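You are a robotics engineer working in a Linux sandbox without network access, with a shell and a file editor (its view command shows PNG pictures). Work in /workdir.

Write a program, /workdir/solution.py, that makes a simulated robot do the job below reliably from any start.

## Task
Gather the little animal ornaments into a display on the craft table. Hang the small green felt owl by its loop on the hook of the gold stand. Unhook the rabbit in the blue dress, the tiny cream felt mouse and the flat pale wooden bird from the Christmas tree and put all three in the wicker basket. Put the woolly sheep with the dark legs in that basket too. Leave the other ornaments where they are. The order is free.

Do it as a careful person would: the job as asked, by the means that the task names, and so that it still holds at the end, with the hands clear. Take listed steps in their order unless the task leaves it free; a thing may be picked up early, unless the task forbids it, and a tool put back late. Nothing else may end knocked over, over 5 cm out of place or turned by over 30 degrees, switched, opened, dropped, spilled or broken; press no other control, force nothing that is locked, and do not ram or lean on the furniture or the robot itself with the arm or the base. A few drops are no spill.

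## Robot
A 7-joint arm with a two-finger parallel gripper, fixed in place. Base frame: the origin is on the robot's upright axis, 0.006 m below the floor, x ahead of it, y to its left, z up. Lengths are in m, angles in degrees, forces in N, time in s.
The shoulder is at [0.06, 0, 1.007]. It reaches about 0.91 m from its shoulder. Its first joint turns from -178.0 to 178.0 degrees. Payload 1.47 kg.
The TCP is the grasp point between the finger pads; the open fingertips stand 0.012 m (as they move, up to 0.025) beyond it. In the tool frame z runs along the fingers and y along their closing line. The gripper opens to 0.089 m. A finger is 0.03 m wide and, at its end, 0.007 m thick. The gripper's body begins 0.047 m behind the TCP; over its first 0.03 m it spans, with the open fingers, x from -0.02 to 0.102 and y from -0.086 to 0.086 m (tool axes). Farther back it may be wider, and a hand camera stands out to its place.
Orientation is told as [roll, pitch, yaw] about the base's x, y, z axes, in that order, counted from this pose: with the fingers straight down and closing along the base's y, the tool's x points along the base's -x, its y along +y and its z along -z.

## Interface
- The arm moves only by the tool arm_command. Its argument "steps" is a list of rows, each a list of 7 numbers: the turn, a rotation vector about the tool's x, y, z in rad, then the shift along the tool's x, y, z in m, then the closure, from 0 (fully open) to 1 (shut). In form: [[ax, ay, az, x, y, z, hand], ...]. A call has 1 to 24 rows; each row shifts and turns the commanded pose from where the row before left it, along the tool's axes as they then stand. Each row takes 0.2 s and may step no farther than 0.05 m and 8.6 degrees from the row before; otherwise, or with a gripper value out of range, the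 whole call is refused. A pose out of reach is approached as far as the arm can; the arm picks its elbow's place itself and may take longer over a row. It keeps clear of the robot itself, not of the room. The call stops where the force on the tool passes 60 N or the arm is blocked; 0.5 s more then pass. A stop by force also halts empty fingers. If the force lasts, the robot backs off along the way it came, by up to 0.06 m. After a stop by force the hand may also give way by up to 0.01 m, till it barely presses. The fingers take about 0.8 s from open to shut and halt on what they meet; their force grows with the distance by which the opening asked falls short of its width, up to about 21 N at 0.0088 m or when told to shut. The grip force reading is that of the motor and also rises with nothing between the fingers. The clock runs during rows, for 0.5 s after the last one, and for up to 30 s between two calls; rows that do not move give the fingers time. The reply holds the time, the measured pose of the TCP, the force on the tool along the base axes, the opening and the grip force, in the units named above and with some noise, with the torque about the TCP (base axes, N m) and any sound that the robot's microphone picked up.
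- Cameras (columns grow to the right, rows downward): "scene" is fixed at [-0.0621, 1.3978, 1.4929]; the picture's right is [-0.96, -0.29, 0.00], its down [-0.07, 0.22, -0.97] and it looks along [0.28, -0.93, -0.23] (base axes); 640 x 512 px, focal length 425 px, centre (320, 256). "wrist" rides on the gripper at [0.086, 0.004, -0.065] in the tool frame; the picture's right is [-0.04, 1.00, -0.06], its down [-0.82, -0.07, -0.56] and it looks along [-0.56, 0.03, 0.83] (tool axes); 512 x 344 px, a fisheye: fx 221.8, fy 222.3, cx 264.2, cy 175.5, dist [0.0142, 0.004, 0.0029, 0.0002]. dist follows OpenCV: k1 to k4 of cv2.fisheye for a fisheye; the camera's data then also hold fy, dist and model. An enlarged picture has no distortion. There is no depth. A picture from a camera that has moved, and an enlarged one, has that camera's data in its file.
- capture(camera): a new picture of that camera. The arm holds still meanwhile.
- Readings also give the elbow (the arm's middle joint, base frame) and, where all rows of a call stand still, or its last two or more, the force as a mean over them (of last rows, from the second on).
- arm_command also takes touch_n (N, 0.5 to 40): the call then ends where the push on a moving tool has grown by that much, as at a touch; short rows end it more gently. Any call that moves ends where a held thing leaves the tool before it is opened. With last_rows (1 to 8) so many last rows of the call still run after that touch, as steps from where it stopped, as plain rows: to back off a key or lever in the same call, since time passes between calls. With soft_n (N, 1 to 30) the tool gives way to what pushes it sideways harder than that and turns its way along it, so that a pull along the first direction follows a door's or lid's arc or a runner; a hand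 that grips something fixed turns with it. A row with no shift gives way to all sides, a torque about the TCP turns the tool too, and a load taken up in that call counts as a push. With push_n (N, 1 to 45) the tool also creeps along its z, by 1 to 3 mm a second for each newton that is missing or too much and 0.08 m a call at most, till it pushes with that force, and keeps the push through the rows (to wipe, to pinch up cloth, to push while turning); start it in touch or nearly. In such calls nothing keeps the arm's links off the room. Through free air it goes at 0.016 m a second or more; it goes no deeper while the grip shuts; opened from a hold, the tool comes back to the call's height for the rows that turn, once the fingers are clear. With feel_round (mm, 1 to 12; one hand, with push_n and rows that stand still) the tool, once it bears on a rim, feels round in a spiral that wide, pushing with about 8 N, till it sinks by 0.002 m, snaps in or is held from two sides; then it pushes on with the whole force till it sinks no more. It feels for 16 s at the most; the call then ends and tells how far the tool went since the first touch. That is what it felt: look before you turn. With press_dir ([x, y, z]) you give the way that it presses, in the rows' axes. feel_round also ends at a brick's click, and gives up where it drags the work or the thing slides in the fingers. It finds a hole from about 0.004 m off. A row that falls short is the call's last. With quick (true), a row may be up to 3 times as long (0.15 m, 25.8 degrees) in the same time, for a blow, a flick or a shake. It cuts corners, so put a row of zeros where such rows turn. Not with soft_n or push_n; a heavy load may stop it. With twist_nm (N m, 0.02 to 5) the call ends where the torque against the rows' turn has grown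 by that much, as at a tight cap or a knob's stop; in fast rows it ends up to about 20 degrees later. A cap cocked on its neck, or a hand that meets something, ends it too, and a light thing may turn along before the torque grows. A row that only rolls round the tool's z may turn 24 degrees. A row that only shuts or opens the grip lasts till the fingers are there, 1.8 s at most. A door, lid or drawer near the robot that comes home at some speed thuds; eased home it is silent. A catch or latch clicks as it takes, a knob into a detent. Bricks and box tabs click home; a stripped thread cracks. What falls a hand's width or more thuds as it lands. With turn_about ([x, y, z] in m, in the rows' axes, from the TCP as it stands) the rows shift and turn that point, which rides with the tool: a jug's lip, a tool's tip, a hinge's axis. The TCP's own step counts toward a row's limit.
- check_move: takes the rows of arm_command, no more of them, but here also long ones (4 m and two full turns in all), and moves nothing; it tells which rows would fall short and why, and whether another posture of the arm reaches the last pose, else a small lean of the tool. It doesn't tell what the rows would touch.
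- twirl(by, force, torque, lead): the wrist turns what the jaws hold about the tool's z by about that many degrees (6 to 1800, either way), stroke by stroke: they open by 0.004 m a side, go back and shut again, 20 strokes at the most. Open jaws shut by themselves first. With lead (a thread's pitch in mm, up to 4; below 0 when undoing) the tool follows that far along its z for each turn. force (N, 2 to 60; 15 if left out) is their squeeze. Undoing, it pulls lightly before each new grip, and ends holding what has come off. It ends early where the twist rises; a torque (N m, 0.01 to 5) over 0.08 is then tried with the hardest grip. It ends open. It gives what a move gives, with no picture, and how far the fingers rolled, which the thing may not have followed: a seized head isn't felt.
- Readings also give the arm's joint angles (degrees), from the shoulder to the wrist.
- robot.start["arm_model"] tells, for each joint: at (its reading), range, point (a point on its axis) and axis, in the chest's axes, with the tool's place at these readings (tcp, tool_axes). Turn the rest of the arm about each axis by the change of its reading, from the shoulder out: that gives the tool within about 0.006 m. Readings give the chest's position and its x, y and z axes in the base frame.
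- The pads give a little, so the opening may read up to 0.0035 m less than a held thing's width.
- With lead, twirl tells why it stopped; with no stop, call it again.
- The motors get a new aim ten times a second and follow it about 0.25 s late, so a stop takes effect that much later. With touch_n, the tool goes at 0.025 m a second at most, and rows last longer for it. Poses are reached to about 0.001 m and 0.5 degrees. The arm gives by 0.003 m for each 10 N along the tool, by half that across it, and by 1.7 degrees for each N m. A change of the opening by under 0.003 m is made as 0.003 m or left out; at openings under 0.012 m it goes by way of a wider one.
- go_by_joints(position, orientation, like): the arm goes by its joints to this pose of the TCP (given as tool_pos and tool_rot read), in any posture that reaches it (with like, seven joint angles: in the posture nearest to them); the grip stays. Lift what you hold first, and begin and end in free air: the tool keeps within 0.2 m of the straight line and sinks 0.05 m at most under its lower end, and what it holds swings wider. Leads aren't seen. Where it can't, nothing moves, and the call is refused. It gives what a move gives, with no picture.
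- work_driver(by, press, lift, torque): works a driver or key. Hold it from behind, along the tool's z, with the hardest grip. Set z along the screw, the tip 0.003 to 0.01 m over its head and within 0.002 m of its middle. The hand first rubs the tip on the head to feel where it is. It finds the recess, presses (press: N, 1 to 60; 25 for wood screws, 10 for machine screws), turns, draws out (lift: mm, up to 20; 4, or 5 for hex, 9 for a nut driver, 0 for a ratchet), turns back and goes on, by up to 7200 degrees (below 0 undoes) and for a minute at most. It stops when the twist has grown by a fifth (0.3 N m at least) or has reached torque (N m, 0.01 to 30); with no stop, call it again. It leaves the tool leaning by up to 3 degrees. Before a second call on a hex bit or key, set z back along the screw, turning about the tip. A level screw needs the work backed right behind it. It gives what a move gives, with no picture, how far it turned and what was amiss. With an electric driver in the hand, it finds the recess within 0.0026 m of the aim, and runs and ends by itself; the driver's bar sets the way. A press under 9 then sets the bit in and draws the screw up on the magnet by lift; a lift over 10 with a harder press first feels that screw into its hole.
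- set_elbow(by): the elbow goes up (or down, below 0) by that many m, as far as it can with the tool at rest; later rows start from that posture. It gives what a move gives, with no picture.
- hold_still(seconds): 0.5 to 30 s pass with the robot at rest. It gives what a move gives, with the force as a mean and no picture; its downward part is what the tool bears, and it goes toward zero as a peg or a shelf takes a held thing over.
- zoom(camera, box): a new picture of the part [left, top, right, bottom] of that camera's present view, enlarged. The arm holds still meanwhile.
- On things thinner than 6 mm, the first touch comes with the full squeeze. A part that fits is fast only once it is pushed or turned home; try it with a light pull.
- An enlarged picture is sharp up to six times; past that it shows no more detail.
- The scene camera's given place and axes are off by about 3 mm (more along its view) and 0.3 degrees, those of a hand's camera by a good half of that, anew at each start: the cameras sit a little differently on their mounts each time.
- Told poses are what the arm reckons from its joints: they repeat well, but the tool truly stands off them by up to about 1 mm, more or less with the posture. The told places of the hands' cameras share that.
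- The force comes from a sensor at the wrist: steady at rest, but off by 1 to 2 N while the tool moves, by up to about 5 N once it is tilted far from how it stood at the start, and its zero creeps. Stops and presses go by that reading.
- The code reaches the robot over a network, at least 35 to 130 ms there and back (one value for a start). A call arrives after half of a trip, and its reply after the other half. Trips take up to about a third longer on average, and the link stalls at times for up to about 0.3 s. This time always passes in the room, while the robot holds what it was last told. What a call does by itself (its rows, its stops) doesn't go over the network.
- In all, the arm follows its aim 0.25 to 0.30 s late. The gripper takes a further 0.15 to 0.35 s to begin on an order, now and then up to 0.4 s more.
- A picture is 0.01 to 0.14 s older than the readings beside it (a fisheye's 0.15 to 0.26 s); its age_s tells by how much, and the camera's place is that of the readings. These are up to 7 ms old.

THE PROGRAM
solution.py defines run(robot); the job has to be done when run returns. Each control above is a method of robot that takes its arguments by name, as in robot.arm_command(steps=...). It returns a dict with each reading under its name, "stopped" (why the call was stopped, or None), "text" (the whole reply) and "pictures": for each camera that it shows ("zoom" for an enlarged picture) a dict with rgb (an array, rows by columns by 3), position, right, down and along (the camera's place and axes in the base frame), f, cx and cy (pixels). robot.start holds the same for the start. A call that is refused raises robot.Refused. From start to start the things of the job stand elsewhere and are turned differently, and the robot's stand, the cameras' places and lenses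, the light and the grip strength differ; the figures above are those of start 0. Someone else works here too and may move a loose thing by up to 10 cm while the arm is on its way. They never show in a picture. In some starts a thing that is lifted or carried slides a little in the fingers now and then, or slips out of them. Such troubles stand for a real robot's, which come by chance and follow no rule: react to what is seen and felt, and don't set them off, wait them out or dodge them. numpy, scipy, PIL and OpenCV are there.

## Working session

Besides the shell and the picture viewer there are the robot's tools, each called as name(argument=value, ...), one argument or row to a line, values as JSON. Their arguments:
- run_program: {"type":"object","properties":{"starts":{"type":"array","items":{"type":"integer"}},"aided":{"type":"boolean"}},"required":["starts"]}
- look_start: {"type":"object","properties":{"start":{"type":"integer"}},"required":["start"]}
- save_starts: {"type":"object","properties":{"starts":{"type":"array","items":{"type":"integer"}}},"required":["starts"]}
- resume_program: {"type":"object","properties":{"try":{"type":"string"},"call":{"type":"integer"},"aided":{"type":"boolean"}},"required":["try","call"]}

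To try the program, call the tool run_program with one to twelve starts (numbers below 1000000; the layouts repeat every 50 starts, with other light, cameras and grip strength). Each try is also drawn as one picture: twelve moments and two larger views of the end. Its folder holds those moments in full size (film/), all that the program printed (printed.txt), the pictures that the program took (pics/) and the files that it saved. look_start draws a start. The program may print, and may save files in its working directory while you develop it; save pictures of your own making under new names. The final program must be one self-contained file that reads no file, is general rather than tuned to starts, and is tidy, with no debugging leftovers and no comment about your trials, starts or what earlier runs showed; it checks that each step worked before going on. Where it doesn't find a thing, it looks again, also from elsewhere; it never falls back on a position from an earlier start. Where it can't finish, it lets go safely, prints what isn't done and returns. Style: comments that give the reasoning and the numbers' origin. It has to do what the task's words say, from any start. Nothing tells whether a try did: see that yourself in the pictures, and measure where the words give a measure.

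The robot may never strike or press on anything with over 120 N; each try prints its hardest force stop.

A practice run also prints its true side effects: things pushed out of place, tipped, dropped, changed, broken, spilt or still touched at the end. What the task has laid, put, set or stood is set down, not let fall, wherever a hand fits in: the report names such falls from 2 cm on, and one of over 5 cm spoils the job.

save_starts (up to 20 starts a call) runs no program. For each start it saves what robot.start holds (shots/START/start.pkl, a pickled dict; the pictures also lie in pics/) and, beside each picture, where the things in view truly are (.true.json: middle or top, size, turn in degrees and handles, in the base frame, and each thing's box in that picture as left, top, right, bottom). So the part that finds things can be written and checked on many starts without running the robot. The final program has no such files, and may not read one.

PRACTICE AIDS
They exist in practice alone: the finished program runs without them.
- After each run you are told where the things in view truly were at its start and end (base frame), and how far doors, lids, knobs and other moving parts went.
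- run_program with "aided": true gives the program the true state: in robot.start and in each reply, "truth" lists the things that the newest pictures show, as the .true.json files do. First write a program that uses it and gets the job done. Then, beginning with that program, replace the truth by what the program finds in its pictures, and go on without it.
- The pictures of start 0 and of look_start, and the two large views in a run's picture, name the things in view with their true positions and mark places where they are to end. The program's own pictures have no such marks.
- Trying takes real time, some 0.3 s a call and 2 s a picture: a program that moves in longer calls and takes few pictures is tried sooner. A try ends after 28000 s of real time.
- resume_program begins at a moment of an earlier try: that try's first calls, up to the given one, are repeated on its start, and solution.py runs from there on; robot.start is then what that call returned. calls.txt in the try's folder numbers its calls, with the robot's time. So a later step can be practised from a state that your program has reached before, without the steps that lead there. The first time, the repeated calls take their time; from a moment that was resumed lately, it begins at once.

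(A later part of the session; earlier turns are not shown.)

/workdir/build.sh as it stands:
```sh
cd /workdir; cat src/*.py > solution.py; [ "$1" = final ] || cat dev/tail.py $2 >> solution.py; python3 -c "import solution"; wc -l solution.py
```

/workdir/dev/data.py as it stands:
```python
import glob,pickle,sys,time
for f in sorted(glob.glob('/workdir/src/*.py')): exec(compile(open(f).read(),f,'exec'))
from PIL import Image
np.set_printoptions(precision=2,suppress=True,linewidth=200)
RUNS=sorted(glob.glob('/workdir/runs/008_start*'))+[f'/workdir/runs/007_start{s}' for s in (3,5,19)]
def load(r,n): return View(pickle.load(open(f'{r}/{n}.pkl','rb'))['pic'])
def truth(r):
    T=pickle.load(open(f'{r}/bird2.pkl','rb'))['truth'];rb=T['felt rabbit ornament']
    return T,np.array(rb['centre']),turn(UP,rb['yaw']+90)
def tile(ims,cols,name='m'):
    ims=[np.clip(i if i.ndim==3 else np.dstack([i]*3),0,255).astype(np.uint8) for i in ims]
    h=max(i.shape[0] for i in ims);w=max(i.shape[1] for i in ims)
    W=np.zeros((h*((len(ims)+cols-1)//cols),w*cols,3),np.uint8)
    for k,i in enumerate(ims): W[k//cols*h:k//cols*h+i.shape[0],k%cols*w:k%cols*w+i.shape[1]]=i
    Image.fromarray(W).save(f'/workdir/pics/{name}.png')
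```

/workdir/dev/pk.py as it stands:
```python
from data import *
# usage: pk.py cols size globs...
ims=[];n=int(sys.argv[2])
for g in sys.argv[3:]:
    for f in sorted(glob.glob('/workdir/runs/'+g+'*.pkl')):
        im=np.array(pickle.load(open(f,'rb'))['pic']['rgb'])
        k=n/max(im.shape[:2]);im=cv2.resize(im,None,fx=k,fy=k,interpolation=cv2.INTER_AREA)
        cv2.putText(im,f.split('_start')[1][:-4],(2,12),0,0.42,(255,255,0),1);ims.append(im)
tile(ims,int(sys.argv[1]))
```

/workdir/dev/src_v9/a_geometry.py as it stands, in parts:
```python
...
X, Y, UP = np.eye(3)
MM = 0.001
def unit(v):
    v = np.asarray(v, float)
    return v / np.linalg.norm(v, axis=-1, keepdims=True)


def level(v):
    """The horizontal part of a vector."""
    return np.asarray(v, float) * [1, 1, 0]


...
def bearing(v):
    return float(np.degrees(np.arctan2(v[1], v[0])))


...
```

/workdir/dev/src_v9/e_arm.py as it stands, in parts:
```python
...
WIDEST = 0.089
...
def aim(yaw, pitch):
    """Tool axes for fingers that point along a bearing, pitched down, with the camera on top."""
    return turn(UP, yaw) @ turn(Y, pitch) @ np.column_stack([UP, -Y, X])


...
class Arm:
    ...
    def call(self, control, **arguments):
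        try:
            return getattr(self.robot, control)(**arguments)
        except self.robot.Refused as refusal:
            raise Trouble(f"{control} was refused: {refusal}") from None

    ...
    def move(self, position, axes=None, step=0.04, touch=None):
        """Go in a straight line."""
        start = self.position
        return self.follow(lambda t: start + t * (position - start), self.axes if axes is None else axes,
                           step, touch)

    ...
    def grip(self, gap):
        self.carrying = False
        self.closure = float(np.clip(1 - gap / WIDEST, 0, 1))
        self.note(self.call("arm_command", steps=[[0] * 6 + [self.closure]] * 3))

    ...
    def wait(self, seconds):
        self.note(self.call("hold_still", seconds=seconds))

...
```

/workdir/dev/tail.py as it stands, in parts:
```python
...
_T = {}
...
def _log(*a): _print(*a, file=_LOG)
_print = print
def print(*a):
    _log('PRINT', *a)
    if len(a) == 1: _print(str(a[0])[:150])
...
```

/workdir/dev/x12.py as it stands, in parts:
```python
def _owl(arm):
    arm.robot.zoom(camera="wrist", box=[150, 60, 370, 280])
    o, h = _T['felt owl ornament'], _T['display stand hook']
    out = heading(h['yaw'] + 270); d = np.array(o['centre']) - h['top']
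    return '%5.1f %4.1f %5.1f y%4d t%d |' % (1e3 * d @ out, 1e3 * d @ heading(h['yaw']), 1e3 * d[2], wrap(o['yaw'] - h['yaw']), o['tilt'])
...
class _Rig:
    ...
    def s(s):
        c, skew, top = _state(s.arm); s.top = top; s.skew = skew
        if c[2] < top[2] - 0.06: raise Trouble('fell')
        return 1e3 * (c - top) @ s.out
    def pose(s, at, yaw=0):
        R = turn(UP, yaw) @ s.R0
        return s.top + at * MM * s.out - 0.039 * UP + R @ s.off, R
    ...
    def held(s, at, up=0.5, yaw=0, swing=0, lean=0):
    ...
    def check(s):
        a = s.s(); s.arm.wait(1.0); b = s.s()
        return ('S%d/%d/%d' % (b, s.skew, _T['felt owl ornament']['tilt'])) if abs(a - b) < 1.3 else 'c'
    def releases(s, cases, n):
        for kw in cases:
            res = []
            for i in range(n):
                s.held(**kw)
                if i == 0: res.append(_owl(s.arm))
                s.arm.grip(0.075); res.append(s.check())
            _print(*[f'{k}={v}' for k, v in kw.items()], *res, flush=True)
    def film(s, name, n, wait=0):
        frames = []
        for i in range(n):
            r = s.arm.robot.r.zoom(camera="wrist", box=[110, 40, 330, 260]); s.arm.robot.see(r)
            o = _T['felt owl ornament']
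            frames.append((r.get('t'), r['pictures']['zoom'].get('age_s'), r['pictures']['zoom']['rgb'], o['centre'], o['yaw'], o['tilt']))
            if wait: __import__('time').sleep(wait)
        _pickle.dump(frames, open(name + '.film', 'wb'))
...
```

resume_program(
  try="049_start453",
  call=251,
  aided=true,
)

```text
start 453: the program ran to its end; ended at 479 s after 159 calls; force stops 0; side effects: the hand isn't clear of owl; picture: runs/066_start453/film.png
truly, at the start (base frame, m): felt owl ornament middle [0.524, 0.017, 0.772], turned 4.0 degrees; display stand hook top [0.719, 0.054, 1.061], turned -158.0 degrees; wooden bird ornament middle [0.265, -0.476, 1.39], turned -87.0 degrees; wicker basket middle [0.461, 0.336, 0.807], turned -65.0 degrees; felt rabbit ornament middle [0.268, -0.561, 1.589], turned -87.0 degrees; felt mouse ornament middle [0.303, -0.487, 1.517], turned -87.0 degrees; felt sheep ornament middle [0.405, -0.019, 0.771], turned 5.0 degrees
truly, at the end (base frame, m): felt owl ornament middle [0.714, 0.065, 1.022], turned 133.0 degrees; display stand hook top [0.719, 0.054, 1.061], turned -158.0 degrees; wooden bird ornament middle [0.42, 0.408, 0.799], turned -26.0 degrees; wicker basket middle [0.463, 0.338, 0.807], turned -65.0 degrees; felt rabbit ornament middle [0.466, 0.318, 0.806], turned 53.0 degrees; felt sheep ornament middle [0.493, 0.362, 0.779], turned 113.0 degrees; ornament display stand middle [0.733, 0.019, 0.914], turned -158.0 degrees; mint paper honeycomb ball middle [0.883, 0.227, 0.819], turned 104.0 degrees; brown paper honeycomb drop middle [0.921, 0.143, 0.793], turned -135.0 degrees; small cream paper honeycomb ball middle [0.945, 0.022, 0.8], turned 100.0 degrees;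 shallow card tray middle [0.922, 0.159, 0.781], turned -73.0 degrees; bauble middle [0.651, -0.309, 1.042], turned -87.0 degrees; bauble middle [0.683, -0.27, 0.782], turned -87.0 degrees; small green paper honeycomb ball middle [0.795, -0.329, 0.901], turned -87.0 degrees
truly, parts that move: green fold-out ornament cover turns from 0 (shut) to 355 (open) degrees: -0 at the start, -0 to -0 on the way, -0 at the end
c
c
c
c
c
```

```bash
cd /workdir/dev; cat > fl2.py <<'EOF'
import pickle,sys,glob,cv2,numpy as np
rows=[]
for f in sorted(glob.glob('/workdir/runs/'+sys.argv[1]+'/*.film')):
    fr=pickle.load(open(f,'rb'))
    print(f[-8:],' '.join('%.0f/%d/%d'%(1e3*(np.array(x[3][:2])-[.719,.054])@[-.375,.927],x[4]-133,x[5]) for x in fr))
    rows.append(np.hstack([cv2.resize(np.array(fr[i][2],np.uint8)[...,::-1],(420,420)) for i in (0,3,-1)]))
cv2.imwrite('/workdir/pics/m.png',rows[0])
EOF
python3 fl2.py 066_start453; sed -n 262,290p ../runs/066_start453/calls.txt | awk '{printf "%s ",$2}'
```

```text
/f0.film 17/1/0 17/1/0 17/1/0 17/1/0 17/0/0 17/0/0 16/0/0 16/0/0 16/0/0 16/0/0 16/0/0 16/0/0 16/0/0 16/0/0 16/0/0 15/0/0 15/0/0 15/0/0 15/0/0 15/0/0 15/0/0 15/0/0 15/0/0 14/0/0
/f1.film 18/2/0 18/2/1 18/1/1 18/1/0 18/1/0 18/1/0 18/1/0 17/1/0 17/1/0 17/1/0 17/0/0 17/0/0 17/0/0 17/0/0 17/0/0 16/0/0 16/0/0 16/0/0 16/0/0 16/0/0 16/0/0 16/0/0 16/0/0 16/0/0
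/f2.film 20/1/2 19/1/1 19/1/1 18/1/0 18/0/0 18/0/0 18/0/0 18/0/0 18/0/0 17/0/0 17/0/0 17/0/0 17/0/0 17/0/0 17/0/0 17/0/0 17/0/0 17/0/0 16/0/0 16/0/0 16/0/0 16/0/0 16/0/0 16/0/0
/f3.film 18/4/0 18/4/1 17/3/1 17/3/1 18/3/0 18/2/0 18/2/0 18/2/0 17/2/0 17/1/0 17/1/0 17/1/0 17/1/0 17/1/0 17/1/0 17/1/0 16/0/0 16/0/0 16/0/0 16/0/0 16/0/0 16/0/0 16/0/0 16/0/0
/f4.film 21/3/4 21/2/3 19/2/1 18/2/1 18/2/1 17/2/1 17/2/1 18/1/0 18/1/0 18/1/0 18/1/0 18/1/0 17/1/0 17/1/0 17/1/0 17/0/0 17/0/0 16/0/0 16/0/0 16/0/0 16/0/0 16/0/0 16/0/0 16/0/0
431.1 432.7 432.8 432.8 432.9 432.9 433.0 433.1 433.1 433.2 433.2 433.3 433.3 433.4 433.4 433.5 433.6 433.6 433.7 433.7 433.8 433.8 433.9 433.9 434.0 434.1 434.1 435.7 435.7 
```

View /workdir/pics/m.png

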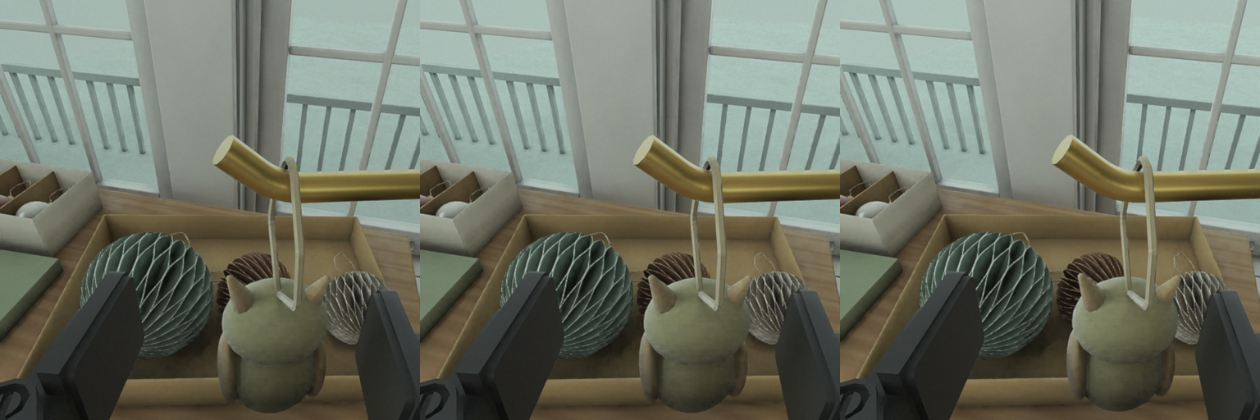

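```bash
cd /workdir; cat dev/xo.py > dev/x12.py; cat >> dev/x12.py <<'EOF'
def _run(robot):
    g = _Rig(robot); arm = g.arm
    arm.move(arm.position + 0.02 * g.fwd); arm.grip(0.075)
    rnd = np.random.default_rng(int(1e4 * abs(arm.position[0]))); n = 0
    for k in range(130):
        at, speed, yaw, dz, drag = rnd.uniform(20, 40), np.exp(rnd.uniform(np.log(1.5), np.log(100))), rnd.uniform(-20, 20), rnd.uniform(-20, 5), rnd.uniform(-8, 8)
        p, R = g.pose(at + 21.5, yaw); p = p + 0.02 * unit(level(R[:, 2])) + dz * MM * UP
        arm.move(p, R, step=3 * MM); arm.move(p + drag * MM * g.fwd)
        a = g.s(); o = _T['felt owl ornament']; pre = (a, g.skew, o['tilt'], 1e3 * (np.array(o['centre']) - g.top) @ g.fwd)
        arm.move(arm.position - max(a - 17, 1) * MM * g.out, step=0.2 * speed * MM)
        arm.move(arm.position - 16 * MM * g.out); arm.wait(1.5)
        b = g.s(); res = g.check() if b > 14 else 'c'
        n += res != 'c'
        _log('TRIAL', *np.round([at, speed, yaw, dz, drag, *pre, b], 1), res)
        if res != 'c': arm.move(p); arm.move(p - 0.03 * g.out)
    _print(n, 'static')
EOF
sh build.sh dev dev/x12.py; sed -n 294,296p runs/049_start455/calls.txt; sed -n 259,261p runs/049_start460/calls.txt
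```

```text
1736 solution.py
294 507.8 s zoom
295 508.9 s arm_command
296 510.5 s arm_command
259 459.7 s zoom
260 461.1 s arm_command
261 462.7 s arm_command
```

resume_program(
  try="049_start453",
  call=251,
  aided=true,
)

```text
start 453: the program ran to its end; ended at 1549 s after 963 calls; force stops 0; side effects: the hand isn't clear of owl; picture: runs/067_start453/film.png
truly, at the start (base frame, m): felt owl ornament middle [0.524, 0.017, 0.772], turned 4.0 degrees; display stand hook top [0.719, 0.054, 1.061], turned -158.0 degrees; wooden bird ornament middle [0.265, -0.476, 1.39], turned -87.0 degrees; wicker basket middle [0.461, 0.336, 0.807], turned -65.0 degrees; felt rabbit ornament middle [0.268, -0.561, 1.589], turned -87.0 degrees; felt mouse ornament middle [0.303, -0.487, 1.517], turned -87.0 degrees; felt sheep ornament middle [0.405, -0.019, 0.771], turned 5.0 degrees
truly, at the end (base frame, m): felt owl ornament middle [0.714, 0.067, 1.022], turned 133.0 degrees; display stand hook top [0.719, 0.054, 1.061], turned -158.0 degrees; wooden bird ornament middle [0.42, 0.408, 0.799], turned -26.0 degrees; wicker basket middle [0.463, 0.338, 0.807], turned -65.0 degrees; felt rabbit ornament middle [0.466, 0.318, 0.806], turned 53.0 degrees; felt sheep ornament middle [0.493, 0.362, 0.779], turned 113.0 degrees; ornament display stand middle [0.733, 0.019, 0.914], turned -158.0 degrees; mint paper honeycomb ball middle [0.883, 0.227, 0.819], turned 104.0 degrees; brown paper honeycomb drop middle [0.921, 0.143, 0.793], turned -135.0 degrees; small cream paper honeycomb ball middle [0.945, 0.022, 0.8], turned 100.0 degrees; shallow card tray middle [0.922, 0.159, 0.781], turned -73.0 degrees; bauble middle [0.651,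 -0.309, 1.042], turned -87.0 degrees; bauble middle [0.683, -0.27, 0.782], turned -87.0 degrees; small green paper honeycomb ball middle [0.795, -0.329, 0.901], turned -87.0 degrees
truly, parts that move: green fold-out ornament cover turns from 0 (shut) to 355 (open) degrees: -0 at the start, -0 to -0 on the way, -0 at the end
6 static
```

```bash
cd /workdir; cat > dev/tr.py <<'EOF'
import sys,numpy as np
names=sys.argv[1].split(',')
rows=[l.split()[1:] for r in sys.argv[2:] for l in open(f'/workdir/runs/{r}/log.txt') if l.startswith('TRIAL')]
X=np.array([r[:-1] for r in rows],float); S=np.array([r[-1]!='c' for r in rows])
print(len(S),S.sum())
for i,n in enumerate(names):
    o=np.argsort(X[:,i]); print(n,*['[%.1f..%.1f] %.2f'%(X[p[0],i],X[p[-1],i],S[p].mean()) for p in np.array_split(o,5)])
if S.sum()<25:
    for r in rows:
        if r[-1]!='c': print(*r)
EOF
python3 dev/tr.py at,speed,yaw,dz,drag,a,skew,tilt,lat 067_start453
```

```text
130 6
at [20.1..24.3] 0.08 [24.3..28.7] 0.08 [28.7..32.5] 0.04 [32.6..35.9] 0.00 [36.1..39.9] 0.04
speed [1.5..3.3] 0.00 [3.4..6.2] 0.08 [6.7..12.7] 0.08 [13.5..40.6] 0.08 [42.1..96.6] 0.00
yaw [-19.9..-13.4] 0.00 [-13.4..-4.5] 0.08 [-4.2..3.1] 0.04 [3.4..9.9] 0.08 [10.1..19.9] 0.04
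dz [-19.9..-14.9] 0.04 [-14.6..-10.5] 0.12 [-10.5..-6.3] 0.04 [-6.2..-0.4] 0.00 [-0.3..4.9] 0.04
drag [-8.0..-4.8] 0.00 [-4.8..-1.7] 0.12 [-1.7..0.9] 0.04 [1.0..5.1] 0.00 [5.2..7.9] 0.08
a [16.2..21.5] 0.04 [21.5..23.8] 0.12 [23.9..26.0] 0.04 [26.2..28.4] 0.00 [28.4..35.5] 0.04
skew [-8.0..-3.0] 0.04 [-3.0..-2.0] 0.08 [-2.0..0.0] 0.04 [0.0..4.0] 0.08 [4.0..10.0] 0.00
tilt [1.0..3.0] 0.08 [3.0..5.0] 0.08 [6.0..9.0] 0.04 [9.0..12.0] 0.00 [12.0..21.0] 0.04
lat [-2.1..0.1] 0.08 [0.1..0.4] 0.04 [0.4..1.2] 0.04 [1.2..2.1] 0.04 [2.3..4.9] 0.04
23.5 27.5 2.6 1.8 -2.0 21.5 -4.0 2.0 0.1 18.4 S18/0/0
26.5 4.6 -7.8 -15.2 5.6 23.0 2.0 5.0 1.8 19.3 S19/0/1
22.1 12.7 11.1 -14.5 0.8 20.6 0.0 2.0 -0.3 18.4 S18/0/0
28.7 9.7 -9.2 -7.5 7.6 24.9 2.0 7.0 2.5 20.2 S20/-1/1
38.8 4.1 8.3 -12.9 -4.8 31.4 -3.0 17.0 -0.3 16.2 S16/0/0
24.6 26.2 8.8 -14.2 -4.5 22.5 -3.0 3.0 0.4 18.4 S18/-1/0
```

```bash
cd /workdir; cat dev/xo.py > dev/x12.py; cat >> dev/x12.py <<'EOF'
def _run(robot):
    g = _Rig(robot); D = dict
    g.arm.grip(0.085); a = g.s(); t = g.arm.robot.last['t']; g.arm.wait(4); b = g.s(); _print('speed', (a - b) / (g.arm.robot.last['t'] - t), _T['felt owl ornament']['size'], _T['ornament display stand']['size'], _T['ornament display stand']['tilt'])
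    g.releases([D(at=10), D(at=19.5, up=1), D(at=23, up=4), D(at=18, lean=15), D(at=12, lean=-10), D(at=12, yaw=15, up=2), D(at=12, yaw=25, up=3), D(at=20, yaw=20, up=2), D(at=12, up=8)], 4)
EOF
sh build.sh dev dev/x12.py
```

```text
1724 solution.py
```

resume_program(
  try="049_start455",
  call=295,
  aided=true,
)

```text
start 455: the program ran to its end; ended at 951 s after 451 calls; force stops 0; side effects: the hand isn't clear of owl; picture: runs/068_start455/film.png
truly, at the start (base frame, m): felt owl ornament middle [0.532, -0.006, 0.78], turned -1.0 degrees; display stand hook top [0.76, 0.032, 1.069], turned 161.0 degrees; wicker basket middle [0.487, 0.367, 0.813], turned -86.0 degrees; felt rabbit ornament middle [0.227, -0.562, 1.596], turned -92.0 degrees; felt mouse ornament middle [0.269, -0.491, 1.524], turned -92.0 degrees; felt sheep ornament middle [0.407, -0.032, 0.779], turned 1.0 degrees
truly, at the end (base frame, m): felt owl ornament middle [0.75, 0.036, 1.029], turned 99.0 degrees; display stand hook top [0.748, 0.03, 1.069], turned 168.0 degrees; wooden bird ornament middle [0.475, 0.278, 0.782], turned 100.0 degrees; wicker basket middle [0.489, 0.367, 0.813], turned -86.0 degrees; felt rabbit ornament middle [0.487, 0.389, 0.81], turned -148.0 degrees; felt mouse ornament middle [0.465, 0.376, 0.782], turned -132.0 degrees; felt sheep ornament middle [0.52, 0.374, 0.787], turned 87.0 degrees; ornament display stand middle [0.741, -0.007, 0.921], turned 168.0 degrees; small cream paper honeycomb ball middle [0.953, -0.049, 0.808], turned 78.0 degrees; brown paper honeycomb drop middle [0.976, 0.072, 0.801], turned -157.0 degrees; mint paper honeycomb ball middle [0.972, 0.163, 0.827], turned 82.0 degrees; shallow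 card tray middle [0.983, 0.086, 0.789], turned -95.0 degrees; bauble middle [0.629, -0.341, 1.05], turned -92.0 degrees; green fold-out ornament cover middle [0.695, 0.373, 0.769], turned to -0.0 degrees (shut 0.0, open 355.0); bauble middle [0.665, -0.304, 0.79], turned -92.0 degrees; small green paper honeycomb ball middle [0.772, -0.372, 0.908], turned -92.0 degrees
truly, parts that move: green fold-out ornament cover turns from 0 (shut) to 355 (open) degrees: -0 at the start, -0 to -0 on the way, -0 at the end; right table drawer slides from 0 (shut) to 320 (open) mm: 0 at the start, 0 to 0 on the way, 0 at the end
speed 1.74793296036361 [0.032, 0.031, 0.087] [0.124, 0.139, 0.31] 0
at=10  10.8 -0.5 -39.0 y -68 t1 | S11/-2/1 c S11/0/1 c
at=19.5 up=1  19.3 -0.4 -38.0 y -69 t0 | c c S18/-3/0 c
at=23 up=4  23.1  0.9 -34.0 y -69 t0 | c c c c
at=18 lean=15  27.9 -0.5 -38.0 y -68 t15 | c c c c
at=12 lean=-10   5.0  0.8 -38.0 y -69 t10 | c c c c
at=12 yaw=15 up=2  11.7  0.0 -38.0 y -54 t1 | c c c S11/10/0
at=12 yaw=25 up=3  11.7  0.0 -36.0 y -44 t2 | S12/15/0 S11/7/1 c c
at=20 yaw=20 up=2  20.7 -2.4 -36.0 y -48 t1 | S17/13/0 S19/3/0 c S19/8/1
at=12 up=8  10.6 -2.0 -31.0 y -70 t2 | S8/1/1 S13/2/1 c c
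```

resume_program(
  try="049_start460",
  call=260,
  aided=true,
)

```text
start 460: the program ran to its end; ended at 926 s after 451 calls; force stops 0; side effects: none; picture: runs/069_start460/film.png
truly, at the start (base frame, m): felt owl ornament middle [0.407, 0.584, 0.78], turned 51.0 degrees; display stand hook top [0.491, 0.744, 1.069], turned -114.0 degrees; wooden bird ornament middle [0.592, 0.059, 1.398], turned -40.0 degrees; wicker basket middle [0.181, 0.68, 0.816], turned -14.0 degrees; felt rabbit ornament middle [0.656, 0.003, 1.597], turned -40.0 degrees; felt mouse ornament middle [0.626, 0.079, 1.525], turned -40.0 degrees; felt sheep ornament middle [0.352, 0.473, 0.779], turned 52.0 degrees; large lace bow middle [0.511, -0.051, 1.133], turned -40.0 degrees; large ribbon bow middle [0.54, -0.128, 1.246], turned -40.0 degrees; pink paper honeycomb drop middle [0.577, -0.117, 1.071], turned -40.0 degrees; knitted skate ornament middle [0.608, -0.17, 1.332], turned -40.0 degrees; white paper honeycomb drop middle [0.569, -0.229, 1.056], turned -40.0 degrees; large bead garland middle [0.733, -0.123, 1.23]
truly, at the end (base frame, m): felt owl ornament middle [0.479, 0.751, 1.03], turned 178.0 degrees; display stand hook top [0.489, 0.746, 1.069], turned -116.0 degrees; wooden bird ornament middle [0.233, 0.718, 0.807], turned 68.0 degrees; wicker basket middle [0.225, 0.731, 0.816], turned -13.0 degrees; felt rabbit ornament middle [0.261, 0.729, 0.808], turned -15.0 degrees; felt mouse ornament middle [0.29, 0.755, 0.783], turned 165.0 degrees; felt sheep ornament middle [0.212, 0.763, 0.787], turned -167.0 degrees; ornament display stand middle [0.523, 0.729, 0.922], turned -116.0 degrees; small cream paper honeycomb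 ball middle [0.688, 0.928, 0.808], turned 134.0 degrees; brown paper honeycomb drop middle [0.601, 1.015, 0.801], turned -101.0 degrees; mint paper honeycomb ball middle [0.523, 1.064, 0.827], turned 138.0 degrees; bauble middle [0.733, 0.455, 1.05], turned -40.0 degrees; shallow card tray middle [0.594, 1.03, 0.789], turned -39.0 degrees; small green fold-out paper ornament middle [0.252, 0.956, 0.767], turned -123.0 degrees; green fold-out ornament cover middle [0.249, 0.98, 0.769], turned to -0.0 degrees (shut 0.0, open 355.0); bauble middle [0.726, 0.505, 0.79], turned -40.0 degrees
truly, parts that move: right table drawer slides from 0 (shut) to 320 (open) mm: 0 at the start, 0 to 0 on the way, 0 at the end; green fold-out ornament cover turns from 0 (shut) to 355 (open) degrees: -0 at the start, -0 to -0 on the way, -0 at the end
speed 1.6202187516437512 [0.032, 0.031, 0.087] [0.124, 0.139, 0.31] 0
at=10  10.8  0.4 -38.0 y -69 t1 | S10/2/0 c S9/2/0 c
at=19.5 up=1  20.6  0.4 -38.0 y -69 t1 | S19/2/0 c S16/5/0 c
at=23 up=4  21.9 -0.1 -34.0 y -69 t0 | S19/3/0 c S18/2/1 c
at=18 lean=15  28.6 -0.4 -37.0 y -68 t16 | c c c c
at=12 lean=-10   5.4  0.2 -38.0 y -69 t10 | c S9/3/1 c S11/3/2
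at=12 yaw=15 up=2  11.2 -0.5 -37.0 y -54 t2 | S11/13/2 c S7/13/0 c
at=12 yaw=25 up=3  11.6  1.2 -36.0 y -41 t0 | S8/17/0 S8/16/1 S8/17/2 c
at=20 yaw=20 up=2  20.1 -0.2 -37.0 y -49 t1 | S18/15/0 S18/15/1 c S17/9/0
at=12 up=8  12.5 -0.6 -31.0 y -69 t2 | c c c S11/3/0
```

```bash
cd /workdir; sed -i 's/box=\[110, 40, 330, 260\]/box=[195, 70, 335, 230]/' dev/xo.py; cat dev/xo.py > dev/x12.py; cat >> dev/x12.py <<'EOF'
def _run(robot):
    g = _Rig(robot); arm = g.arm; res = []
    for k, yaw in enumerate([22] * 7 + [0] * 5):
        g.held(at=12, yaw=yaw, up=1.5 if yaw else 0.5)
        arm.closure = 0.25
        g.film(f'f{k:02d}a', 1)
        arm.call("arm_command", steps=[[0, 0, 0.0005, 0, 0, 0.0001, arm.closure]])
        g.film(f'f{k:02d}b', 20)
        arm.wait(0.5); res.append(g.check())
    _print(*res)
EOF
sh build.sh dev dev/x12.py
```

```text
1730 solution.py
```

resume_program(
  try="049_start455",
  call=295,
  aided=true,
)

```text
start 455: the program ran to its end; ended at 680 s after 414 calls; force stops 0; side effects: the hand isn't clear of owl; picture: runs/070_start455/film.png
truly, at the start (base frame, m): felt owl ornament middle [0.532, -0.006, 0.78], turned -1.0 degrees; display stand hook top [0.76, 0.032, 1.069], turned 161.0 degrees; wicker basket middle [0.487, 0.367, 0.813], turned -86.0 degrees; felt rabbit ornament middle [0.227, -0.562, 1.596], turned -92.0 degrees; felt mouse ornament middle [0.269, -0.491, 1.524], turned -92.0 degrees; felt sheep ornament middle [0.407, -0.032, 0.779], turned 1.0 degrees
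truly, at the end (base frame, m): felt owl ornament middle [0.765, 0.044, 1.029], turned 90.0 degrees; display stand hook top [0.761, 0.033, 1.069], turned 160.0 degrees; wooden bird ornament middle [0.475, 0.278, 0.782], turned 100.0 degrees; wicker basket middle [0.489, 0.367, 0.813], turned -86.0 degrees; felt rabbit ornament middle [0.487, 0.389, 0.81], turned -148.0 degrees; felt mouse ornament middle [0.465, 0.376, 0.782], turned -132.0 degrees; felt sheep ornament middle [0.52, 0.374, 0.787], turned 87.0 degrees; ornament display stand middle [0.748, -0.003, 0.921], turned 160.0 degrees; small cream paper honeycomb ball middle [0.953, -0.049, 0.808], turned 78.0 degrees; brown paper honeycomb drop middle [0.976, 0.072, 0.801], turned -157.0 degrees; mint paper honeycomb ball middle [0.972, 0.163, 0.827], turned 82.0 degrees; shallow card tray middle [0.983, 0.086, 0.789], turned -95.0 degrees; bauble middle [0.629, -0.341, 1.05], turned -92.0 degrees; green fold-out ornament cover middle [0.695, 0.373, 0.769], turned to -0.0 degrees (shut 0.0, open 355.0); bauble middle [0.665, -0.304, 0.79], turned -92.0 degrees; small green paper honeycomb ball middle [0.772, -0.372, 0.908], turned -92.0 degrees
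truly, parts that move: green fold-out ornament cover turns from 0 (shut) to 355 (open) degrees: -0 at the start, -0 to -0 on the way, -0 at the end
c c c c S10/11/0 S11/10/0 c c c S12/1/2 c S11/-1/0
```

```bash
cd /workdir/dev; python3 - <<'EOF'
import pickle,sys,glob,cv2,numpy as np
rows=[]
for k in (0,8):
    fr=sum([pickle.load(open(f'/workdir/runs/070_start455/f{k:02d}{c}.film','rb')) for c in 'ab'],[])
    rows.append(np.hstack([cv2.resize(np.array(fr[i][2],np.uint8)[...,::-1],(245,280)) for i in (0,1,3,6,-1)])); print(fr[0][2].shape,[x[1] for x in fr][:8])
cv2.imwrite('/workdir/pics/m.png',np.vstack(rows))
EOF
tail -28 ../runs/070_start455/calls.txt | awk '{printf "%s ",$2}'
```

```text
(512, 512, 3) [0.212, 0.226, 0.24, 0.243, 0.223, 0.226, 0.23, 0.233]
(512, 512, 3) [0.214, 0.238, 0.218, 0.222, 0.215, 0.218, 0.232, 0.225]
672.5 673.7 673.7 675.4 675.4 675.5 675.6 675.6 675.7 675.8 675.9 676.0 676.0 676.1 676.2 676.2 676.3 676.4 676.5 676.5 676.6 676.7 676.8 676.8 677.9 678.0 679.5 679.6 
```

View /workdir/pics/m.png

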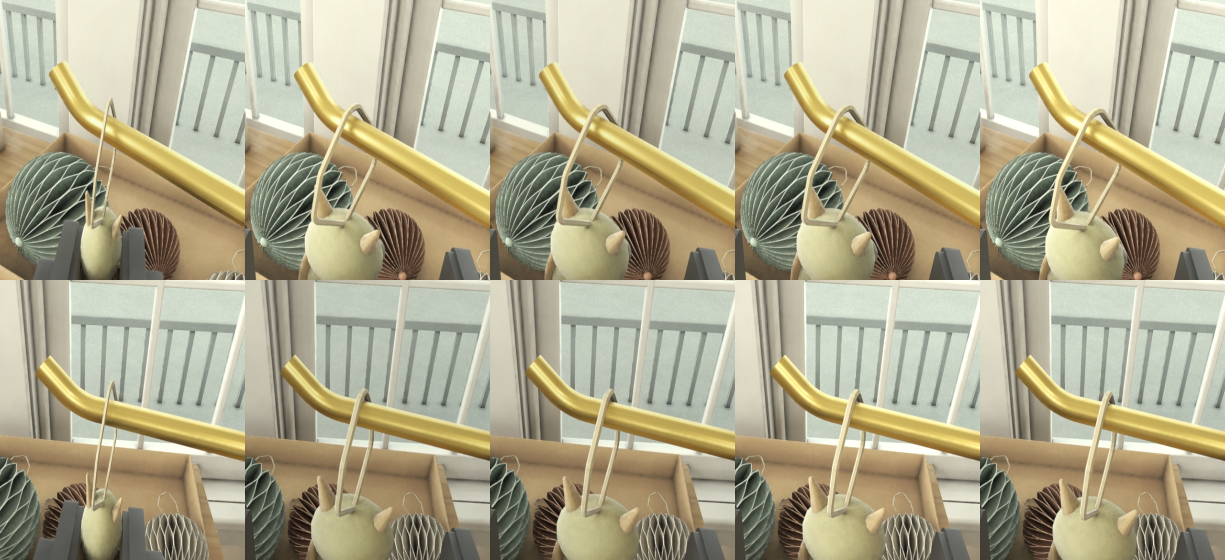

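```bash
cd /workdir; cat dev/xo.py > dev/x12.py; cat >> dev/x12.py <<'EOF'
def _run(robot):
    g = _Rig(robot); arm = g.arm; res = []
    for k, yaw in enumerate([22] * 7 + [0] * 5):
        g.held(at=12, yaw=yaw, up=4.5 if yaw else 3.5)
        arm.closure = 0.25
        arm.call("arm_command", steps=[[0, 0, 0, *(arm.axes.T @ (-0.003 * UP)).tolist(), arm.closure]])
        g.film(f'f{k:02d}b', 24)
        arm.wait(0.5); res.append(g.check())
    _print(*res)
EOF
sh build.sh dev dev/x12.py
cat > dev/fl.py <<'EOF'
import pickle,sys,glob,cv2,numpy as np
rows=[]
for f in sorted(glob.glob('/workdir/runs/'+sys.argv[1]+'/*.film')):
    fr=pickle.load(open(f,'rb'))
    g=[cv2.GaussianBlur(cv2.cvtColor(np.array(x[2],np.uint8),cv2.COLOR_RGB2GRAY).astype(np.float32),(0,0),2) for x in fr]
    ch=[int((np.abs(a/a.mean()-b/b.mean())[150:480,130:330]>0.03).sum()/30) for a,b in zip(g[:-1],g[1:])]
    print(f[-9:-5],' '.join('%d%s'%(x[4]-int(sys.argv[2]),"'"*x[5] if x[5]<4 else '^') for x in fr)); print('     ',*ch)
    rows.append(np.hstack([cv2.resize(np.array(fr[i][2],np.uint8)[...,::-1],(180,180)) for i in (0,2,4,6,8,12,-1)]))
cv2.imwrite('/workdir/pics/m.png',np.vstack(rows[:2]))
EOF
```

```text
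1729 solution.py
```

resume_program(
  try="049_start455",
  call=295,
  aided=true,
)

```text
start 455: the program ran to its end; ended at 680 s after 450 calls; force stops 0; side effects: the hand isn't clear of owl; picture: runs/071_start455/film.png
truly, at the start (base frame, m): felt owl ornament middle [0.532, -0.006, 0.78], turned -1.0 degrees; display stand hook top [0.76, 0.032, 1.069], turned 161.0 degrees; wicker basket middle [0.487, 0.367, 0.813], turned -86.0 degrees; felt rabbit ornament middle [0.227, -0.562, 1.596], turned -92.0 degrees; felt mouse ornament middle [0.269, -0.491, 1.524], turned -92.0 degrees; felt sheep ornament middle [0.407, -0.032, 0.779], turned 1.0 degrees
truly, at the end (base frame, m): felt owl ornament middle [0.761, 0.035, 1.029], turned 91.0 degrees; display stand hook top [0.76, 0.032, 1.069], turned 160.0 degrees; wooden bird ornament middle [0.475, 0.278, 0.782], turned 100.0 degrees; wicker basket middle [0.489, 0.367, 0.813], turned -86.0 degrees; felt rabbit ornament middle [0.487, 0.389, 0.81], turned -148.0 degrees; felt mouse ornament middle [0.465, 0.376, 0.782], turned -132.0 degrees; felt sheep ornament middle [0.52, 0.374, 0.787], turned 87.0 degrees; ornament display stand middle [0.748, -0.003, 0.921], turned 160.0 degrees; small cream paper honeycomb ball middle [0.953, -0.049, 0.808], turned 78.0 degrees; brown paper honeycomb drop middle [0.976, 0.072, 0.801], turned -157.0 degrees; mint paper honeycomb ball middle [0.972, 0.163, 0.827], turned 82.0 degrees; shallow card tray middle [0.983, 0.086, 0.789], turned -95.0 degrees; bauble middle [0.629, -0.341, 1.05], turned -92.0 degrees; green fold-out ornament cover middle [0.695, 0.373, 0.769], turned to -0.0 degrees (shut 0.0, open 355.0); bauble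 middle [0.665, -0.304, 0.79], turned -92.0 degrees; small green paper honeycomb ball middle [0.772, -0.372, 0.908], turned -92.0 degrees
truly, parts that move: green fold-out ornament cover turns from 0 (shut) to 355 (open) degrees: -0 at the start, -0 to -0 on the way, -0 at the end
c c c c c S11/12/0 c c S11/0/1 c S12/1/1 c
```

```bash
cd /workdir/dev; python3 fl.py 071_start455 92; tail -32 ../runs/071_start455/calls.txt | awk '{printf "%s ",$2}'
```

```text
f00b 5 5 4 4 3 3 2 2 2 2 2 1 1 1 1 1 1 1 1 0 0 0 0 0
      174 206 133 146 133 224 125 136 148 148 181 191 269 147 138 149 181 216 287 184 116 139 173
f01b 4 4 4 3 3 3 2 2 2 2 1 1 1 1 1 1 1 1 0 0 0 0 0 0
      158 132 134 120 127 136 140 262 164 147 160 173 162 237 173 182 176 163 160 244 189 184 189
f02b 3 3 3 2 2 2 2 2 1 1 1 1 1 1 1 1 0 0 0 0 0 0 0 0
      165 143 125 210 125 112 146 214 264 133 121 149 152 198 232 271 138 132 159 158 201 223 259
f03b 4 4 3 3 3 2 2 2 2 2 1 1 1 1 1 1 1 1 0 0 0 0 0 0
      152 149 155 173 222 128 126 145 174 214 278 141 164 175 147 165 266 193 178 169 160 155 177
f04b 5 5 4 4 3 3 3 2 2 2 2 1 1 1 1 1 1 1 1 0 0 0 0 0
      176 173 147 111 129 251 155 157 145 126 242 168 53 157 325 251 154 171 440 106 288 182 197
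f05b 12 12 12 12 12 12 12 12 12 12 12 12 12 12 12 12 12 12 12 12 12 12 12 12
      14 19 16 12 8 11 5 12 66 6 0 1 0 0 1 0 0 4 1 0 6 0 0
f06b 4 4 4 3 3 3 2 2 2 2 1 1 1 1 1 1 1 1 0 0 0 0 0 0
      239 139 185 158 134 150 164 256 198 162 164 174 179 268 161 64 256 213 189 212 196 165 173
f07b -2 -2 -1 -1 -1 -1 -1 -1 -1 -1 -1 -1 -1 -1 -1 -1 -1 -1 -1 -1 -1 -1 -1 -1
      144 143 159 162 166 256 177 52 228 183 183 190 193 168 231 183 177 206 206 188 246 244 237
f08b 0' 0' 0' 0' 0' 0' 0' 0' 0' 0' 0' 0' 0' 0' 0' 0' 0' 0' 0' 0' 0' 0' 0' 0'
      15 7 7 29 3 1 0 0 3 0 0 0 0 0 2 28 0 26 35 0 0 0 0
f09b -3 -3 -3 -3 -3 -2 -2 -2 -2 -2 -2 -2 -2 -1 -1 -1 -1 -1 -1 -1 -1 -1 -1 -1
      138 131 135 168 264 168 139 142 207 105 214 251 177 193 178 161 160 165 281 205 184 167 176
f10b 0' 0' 0' 0' 0' 0' 0' 0' 0' 0' 0' 0' 0' 0' 0' 0' 0' 0' 0' 0' 0' 0' 0' 0'
      10 88 8 0 1 0 7 1 1 3 2 0 0 17 21 0 0 0 0 0 0 0 0
f11b -2 -2 -2 -2 -2 -2 -1 -1 -1 -1 -1 -1 -1 -1 -1 -1 -1 -1 -1 -1 -1 -1 -1 -1
      182 240 123 145 170 196 207 252 161 165 173 265 219 223 209 182 238 213 225 235 280 259 249
672.4 673.4 674.6 675.9 676.0 676.1 676.1 676.2 676.3 676.4 676.4 676.5 676.6 676.6 676.7 676.8 676.9 676.9 677.0 677.1 677.1 677.2 677.3 677.4 677.4 677.5 677.6 677.7 678.7 678.8 680.4 680.5 
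```

```bash
cd /workdir; cat >> dev/xo.py <<'EOF'
    def herd(s):
        arm = s.arm; arm.closure = 1 - 0.075 / WIDEST
        a = s.s(); p, R = s.pose(a - 4)
        arm.move(level(p - 0.05 * s.fwd) + arm.position[2] * UP); arm.move(p - 0.05 * s.fwd, R); arm.move(p + 0.02 * s.fwd)
        arm.move(s.pose(22 + 21.5)[0] + 0.02 * s.fwd, step=3 * MM)
        arm.move(s.pose(20)[0] - 0.04 * s.fwd)
    def press(s, force, step, wait=0.5):
        arm = s.arm; R = aim(bearing(s.fwd), 8); arm.closure = 1 - 0.0 / WIDEST
        def at(a, up): return s.top + a * MM * s.out + up * MM * UP - R @ [-0.015, 0, 0.010]
        if arm.position[2] < s.top[2]: arm.move(at(15, 8) - 0.05 * s.fwd, R); arm.move(at(14, 8), R)
        a = s.s() - 3
        arm.move(at(a, 6), R)
        clear = arm.move(at(a, -8), step=1 * MM, touch=force)
        arm.wait(wait); z = 1e3 * (arm.position - at(a, 0))[2]; f = arm.force[2]
        st = _owl(arm)
        arm.move(arm.position + 0.002 * UP, step=step * MM); arm.move(arm.position + 0.003 * UP)
        res = s.check()
        _log('PRESS', force, step, clear, 'a %.1f z %.1f f %.1f' % (a, z, f - arm.force[2]), st, res)
        return res
EOF
cat dev/xo.py > dev/x12.py; cat >> dev/x12.py <<'EOF'
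def _run(robot):
    g = _Rig(robot); arm = g.arm
    for force, step in [(1.5, 0.1), (1.5, 0.5), (1.5, 2), (3, 0.2)]:
        res = []
        for i in range(5):
            g.herd(); res.append(g.press(force, step))
        _print(force, step, *res)
EOF
sh build.sh dev dev/x12.py
```

```text
1746 solution.py
```

resume_program(
  try="049_start453",
  call=251,
  aided=true,
)

```text
start 453: the program ran to its end; ended at 822 s after 366 calls; force stops 0; side effects: the hand isn't clear of owl; picture: runs/072_start453/film.png
truly, at the start (base frame, m): felt owl ornament middle [0.524, 0.017, 0.772], turned 4.0 degrees; display stand hook top [0.719, 0.054, 1.061], turned -158.0 degrees; wooden bird ornament middle [0.265, -0.476, 1.39], turned -87.0 degrees; wicker basket middle [0.461, 0.336, 0.807], turned -65.0 degrees; felt rabbit ornament middle [0.268, -0.561, 1.589], turned -87.0 degrees; felt mouse ornament middle [0.303, -0.487, 1.517], turned -87.0 degrees; felt sheep ornament middle [0.405, -0.019, 0.771], turned 5.0 degrees
truly, at the end (base frame, m): felt owl ornament middle [0.719, 0.052, 1.022], turned 133.0 degrees; display stand hook top [0.718, 0.054, 1.061], turned -158.0 degrees; wooden bird ornament middle [0.42, 0.408, 0.799], turned -26.0 degrees; wicker basket middle [0.463, 0.338, 0.807], turned -65.0 degrees; felt rabbit ornament middle [0.466, 0.318, 0.806], turned 53.0 degrees; felt sheep ornament middle [0.493, 0.362, 0.779], turned 113.0 degrees; ornament display stand middle [0.732, 0.019, 0.914], turned -158.0 degrees; mint paper honeycomb ball middle [0.883, 0.227, 0.819], turned 104.0 degrees; brown paper honeycomb drop middle [0.921, 0.143, 0.793], turned -135.0 degrees; small cream paper honeycomb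 ball middle [0.945, 0.022, 0.8], turned 100.0 degrees; bauble middle [0.651, -0.309, 1.042], turned -87.0 degrees; shallow card tray middle [0.922, 0.159, 0.781], turned -73.0 degrees; green fold-out ornament cover middle [0.657, 0.335, 0.761], turned to -0.0 degrees (shut 0.0, open 355.0); small green paper honeycomb ball middle [0.795, -0.329, 0.901], turned -87.0 degrees
truly, parts that move: green fold-out ornament cover turns from 0 (shut) to 355 (open) degrees: -0 at the start, -0 to -0 on the way, -0 at the end
1.5 0.1 c c c c c
1.5 0.5 c c c c c
1.5 2 S6/0/2 c c c c
3 0.2 c c c c c
```

```bash
cd /workdir; grep PRESS runs/072_start453/log.txt; cd dev; python3 pk.py 6 210 '072_start453/0[1-4]*_owl_w'
```

```text
PRESS 1.5 0.1 False a 7.8 z 2.3 f 0.4   7.3  4.6 -39.0 y -69 t7 | c
PRESS 1.5 0.1 False a 9.1 z 2.5 f 0.2   7.8  3.3 -39.0 y -69 t5 | c
PRESS 1.5 0.1 False a 10.0 z 2.5 f 0.2   8.2  4.2 -39.0 y -70 t5 | c
PRESS 1.5 0.1 False a 8.7 z 2.4 f 0.1   7.3  4.6 -39.0 y -70 t7 | c
PRESS 1.5 0.1 False a 10.0 z 2.6 f 0.3   8.4  2.0 -39.0 y -69 t3 | c
PRESS 1.5 0.5 False a 9.1 z 2.5 f 0.6   8.2  4.2 -39.0 y -69 t6 | c
PRESS 1.5 0.5 False a 8.7 z 2.3 f 0.7   7.3  4.6 -39.0 y -69 t7 | c
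PRESS 1.5 0.5 False a 10.0 z 2.4 f 0.3   8.6  5.2 -39.0 y -69 t7 | c
PRESS 1.5 0.5 False a 10.0 z 2.6 f 0.1   9.3  1.6 -39.0 y -69 t3 | c
PRESS 1.5 0.5 False a 7.8 z 2.5 f 0.5   7.4  2.4 -39.0 y -69 t4 | c
PRESS 1.5 2 False a 7.8 z 2.5 f 0.6   6.7  0.5 -39.0 y -69 t2 | S6/0/2
PRESS 1.5 2 False a 8.7 z 2.9 f 0.3   7.1  1.5 -39.0 y -69 t3 | c
PRESS 1.5 2 False a 9.6 z 2.6 f 0.2   7.8  3.3 -39.0 y -69 t5 | c
PRESS 1.5 2 False a 9.6 z 2.8 f 0.1   9.3  1.6 -39.0 y -69 t4 | c
PRESS 1.5 2 False a 8.7 z 2.7 f -0.1   7.1  1.5 -39.0 y -68 t4 | c
PRESS 3 0.2 False a 8.7 z 2.5 f 0.6   7.3  4.6 -39.0 y -69 t8 | c
PRESS 3 0.2 False a 9.6 z 2.4 f 0.6   8.2  4.2 -39.0 y -69 t7 | c
PRESS 3 0.2 False a 10.0 z 2.3 f 0.6   9.1  3.9 -39.0 y -69 t7 | c
PRESS 3 0.2 False a 7.4 z 2.5 f 0.3   6.0  4.1 -39.0 y -69 t7 | c
PRESS 3 0.2 False a 8.7 z 2.4 f 0.6   7.3  4.6 -39.0 y -69 t7 | c
```

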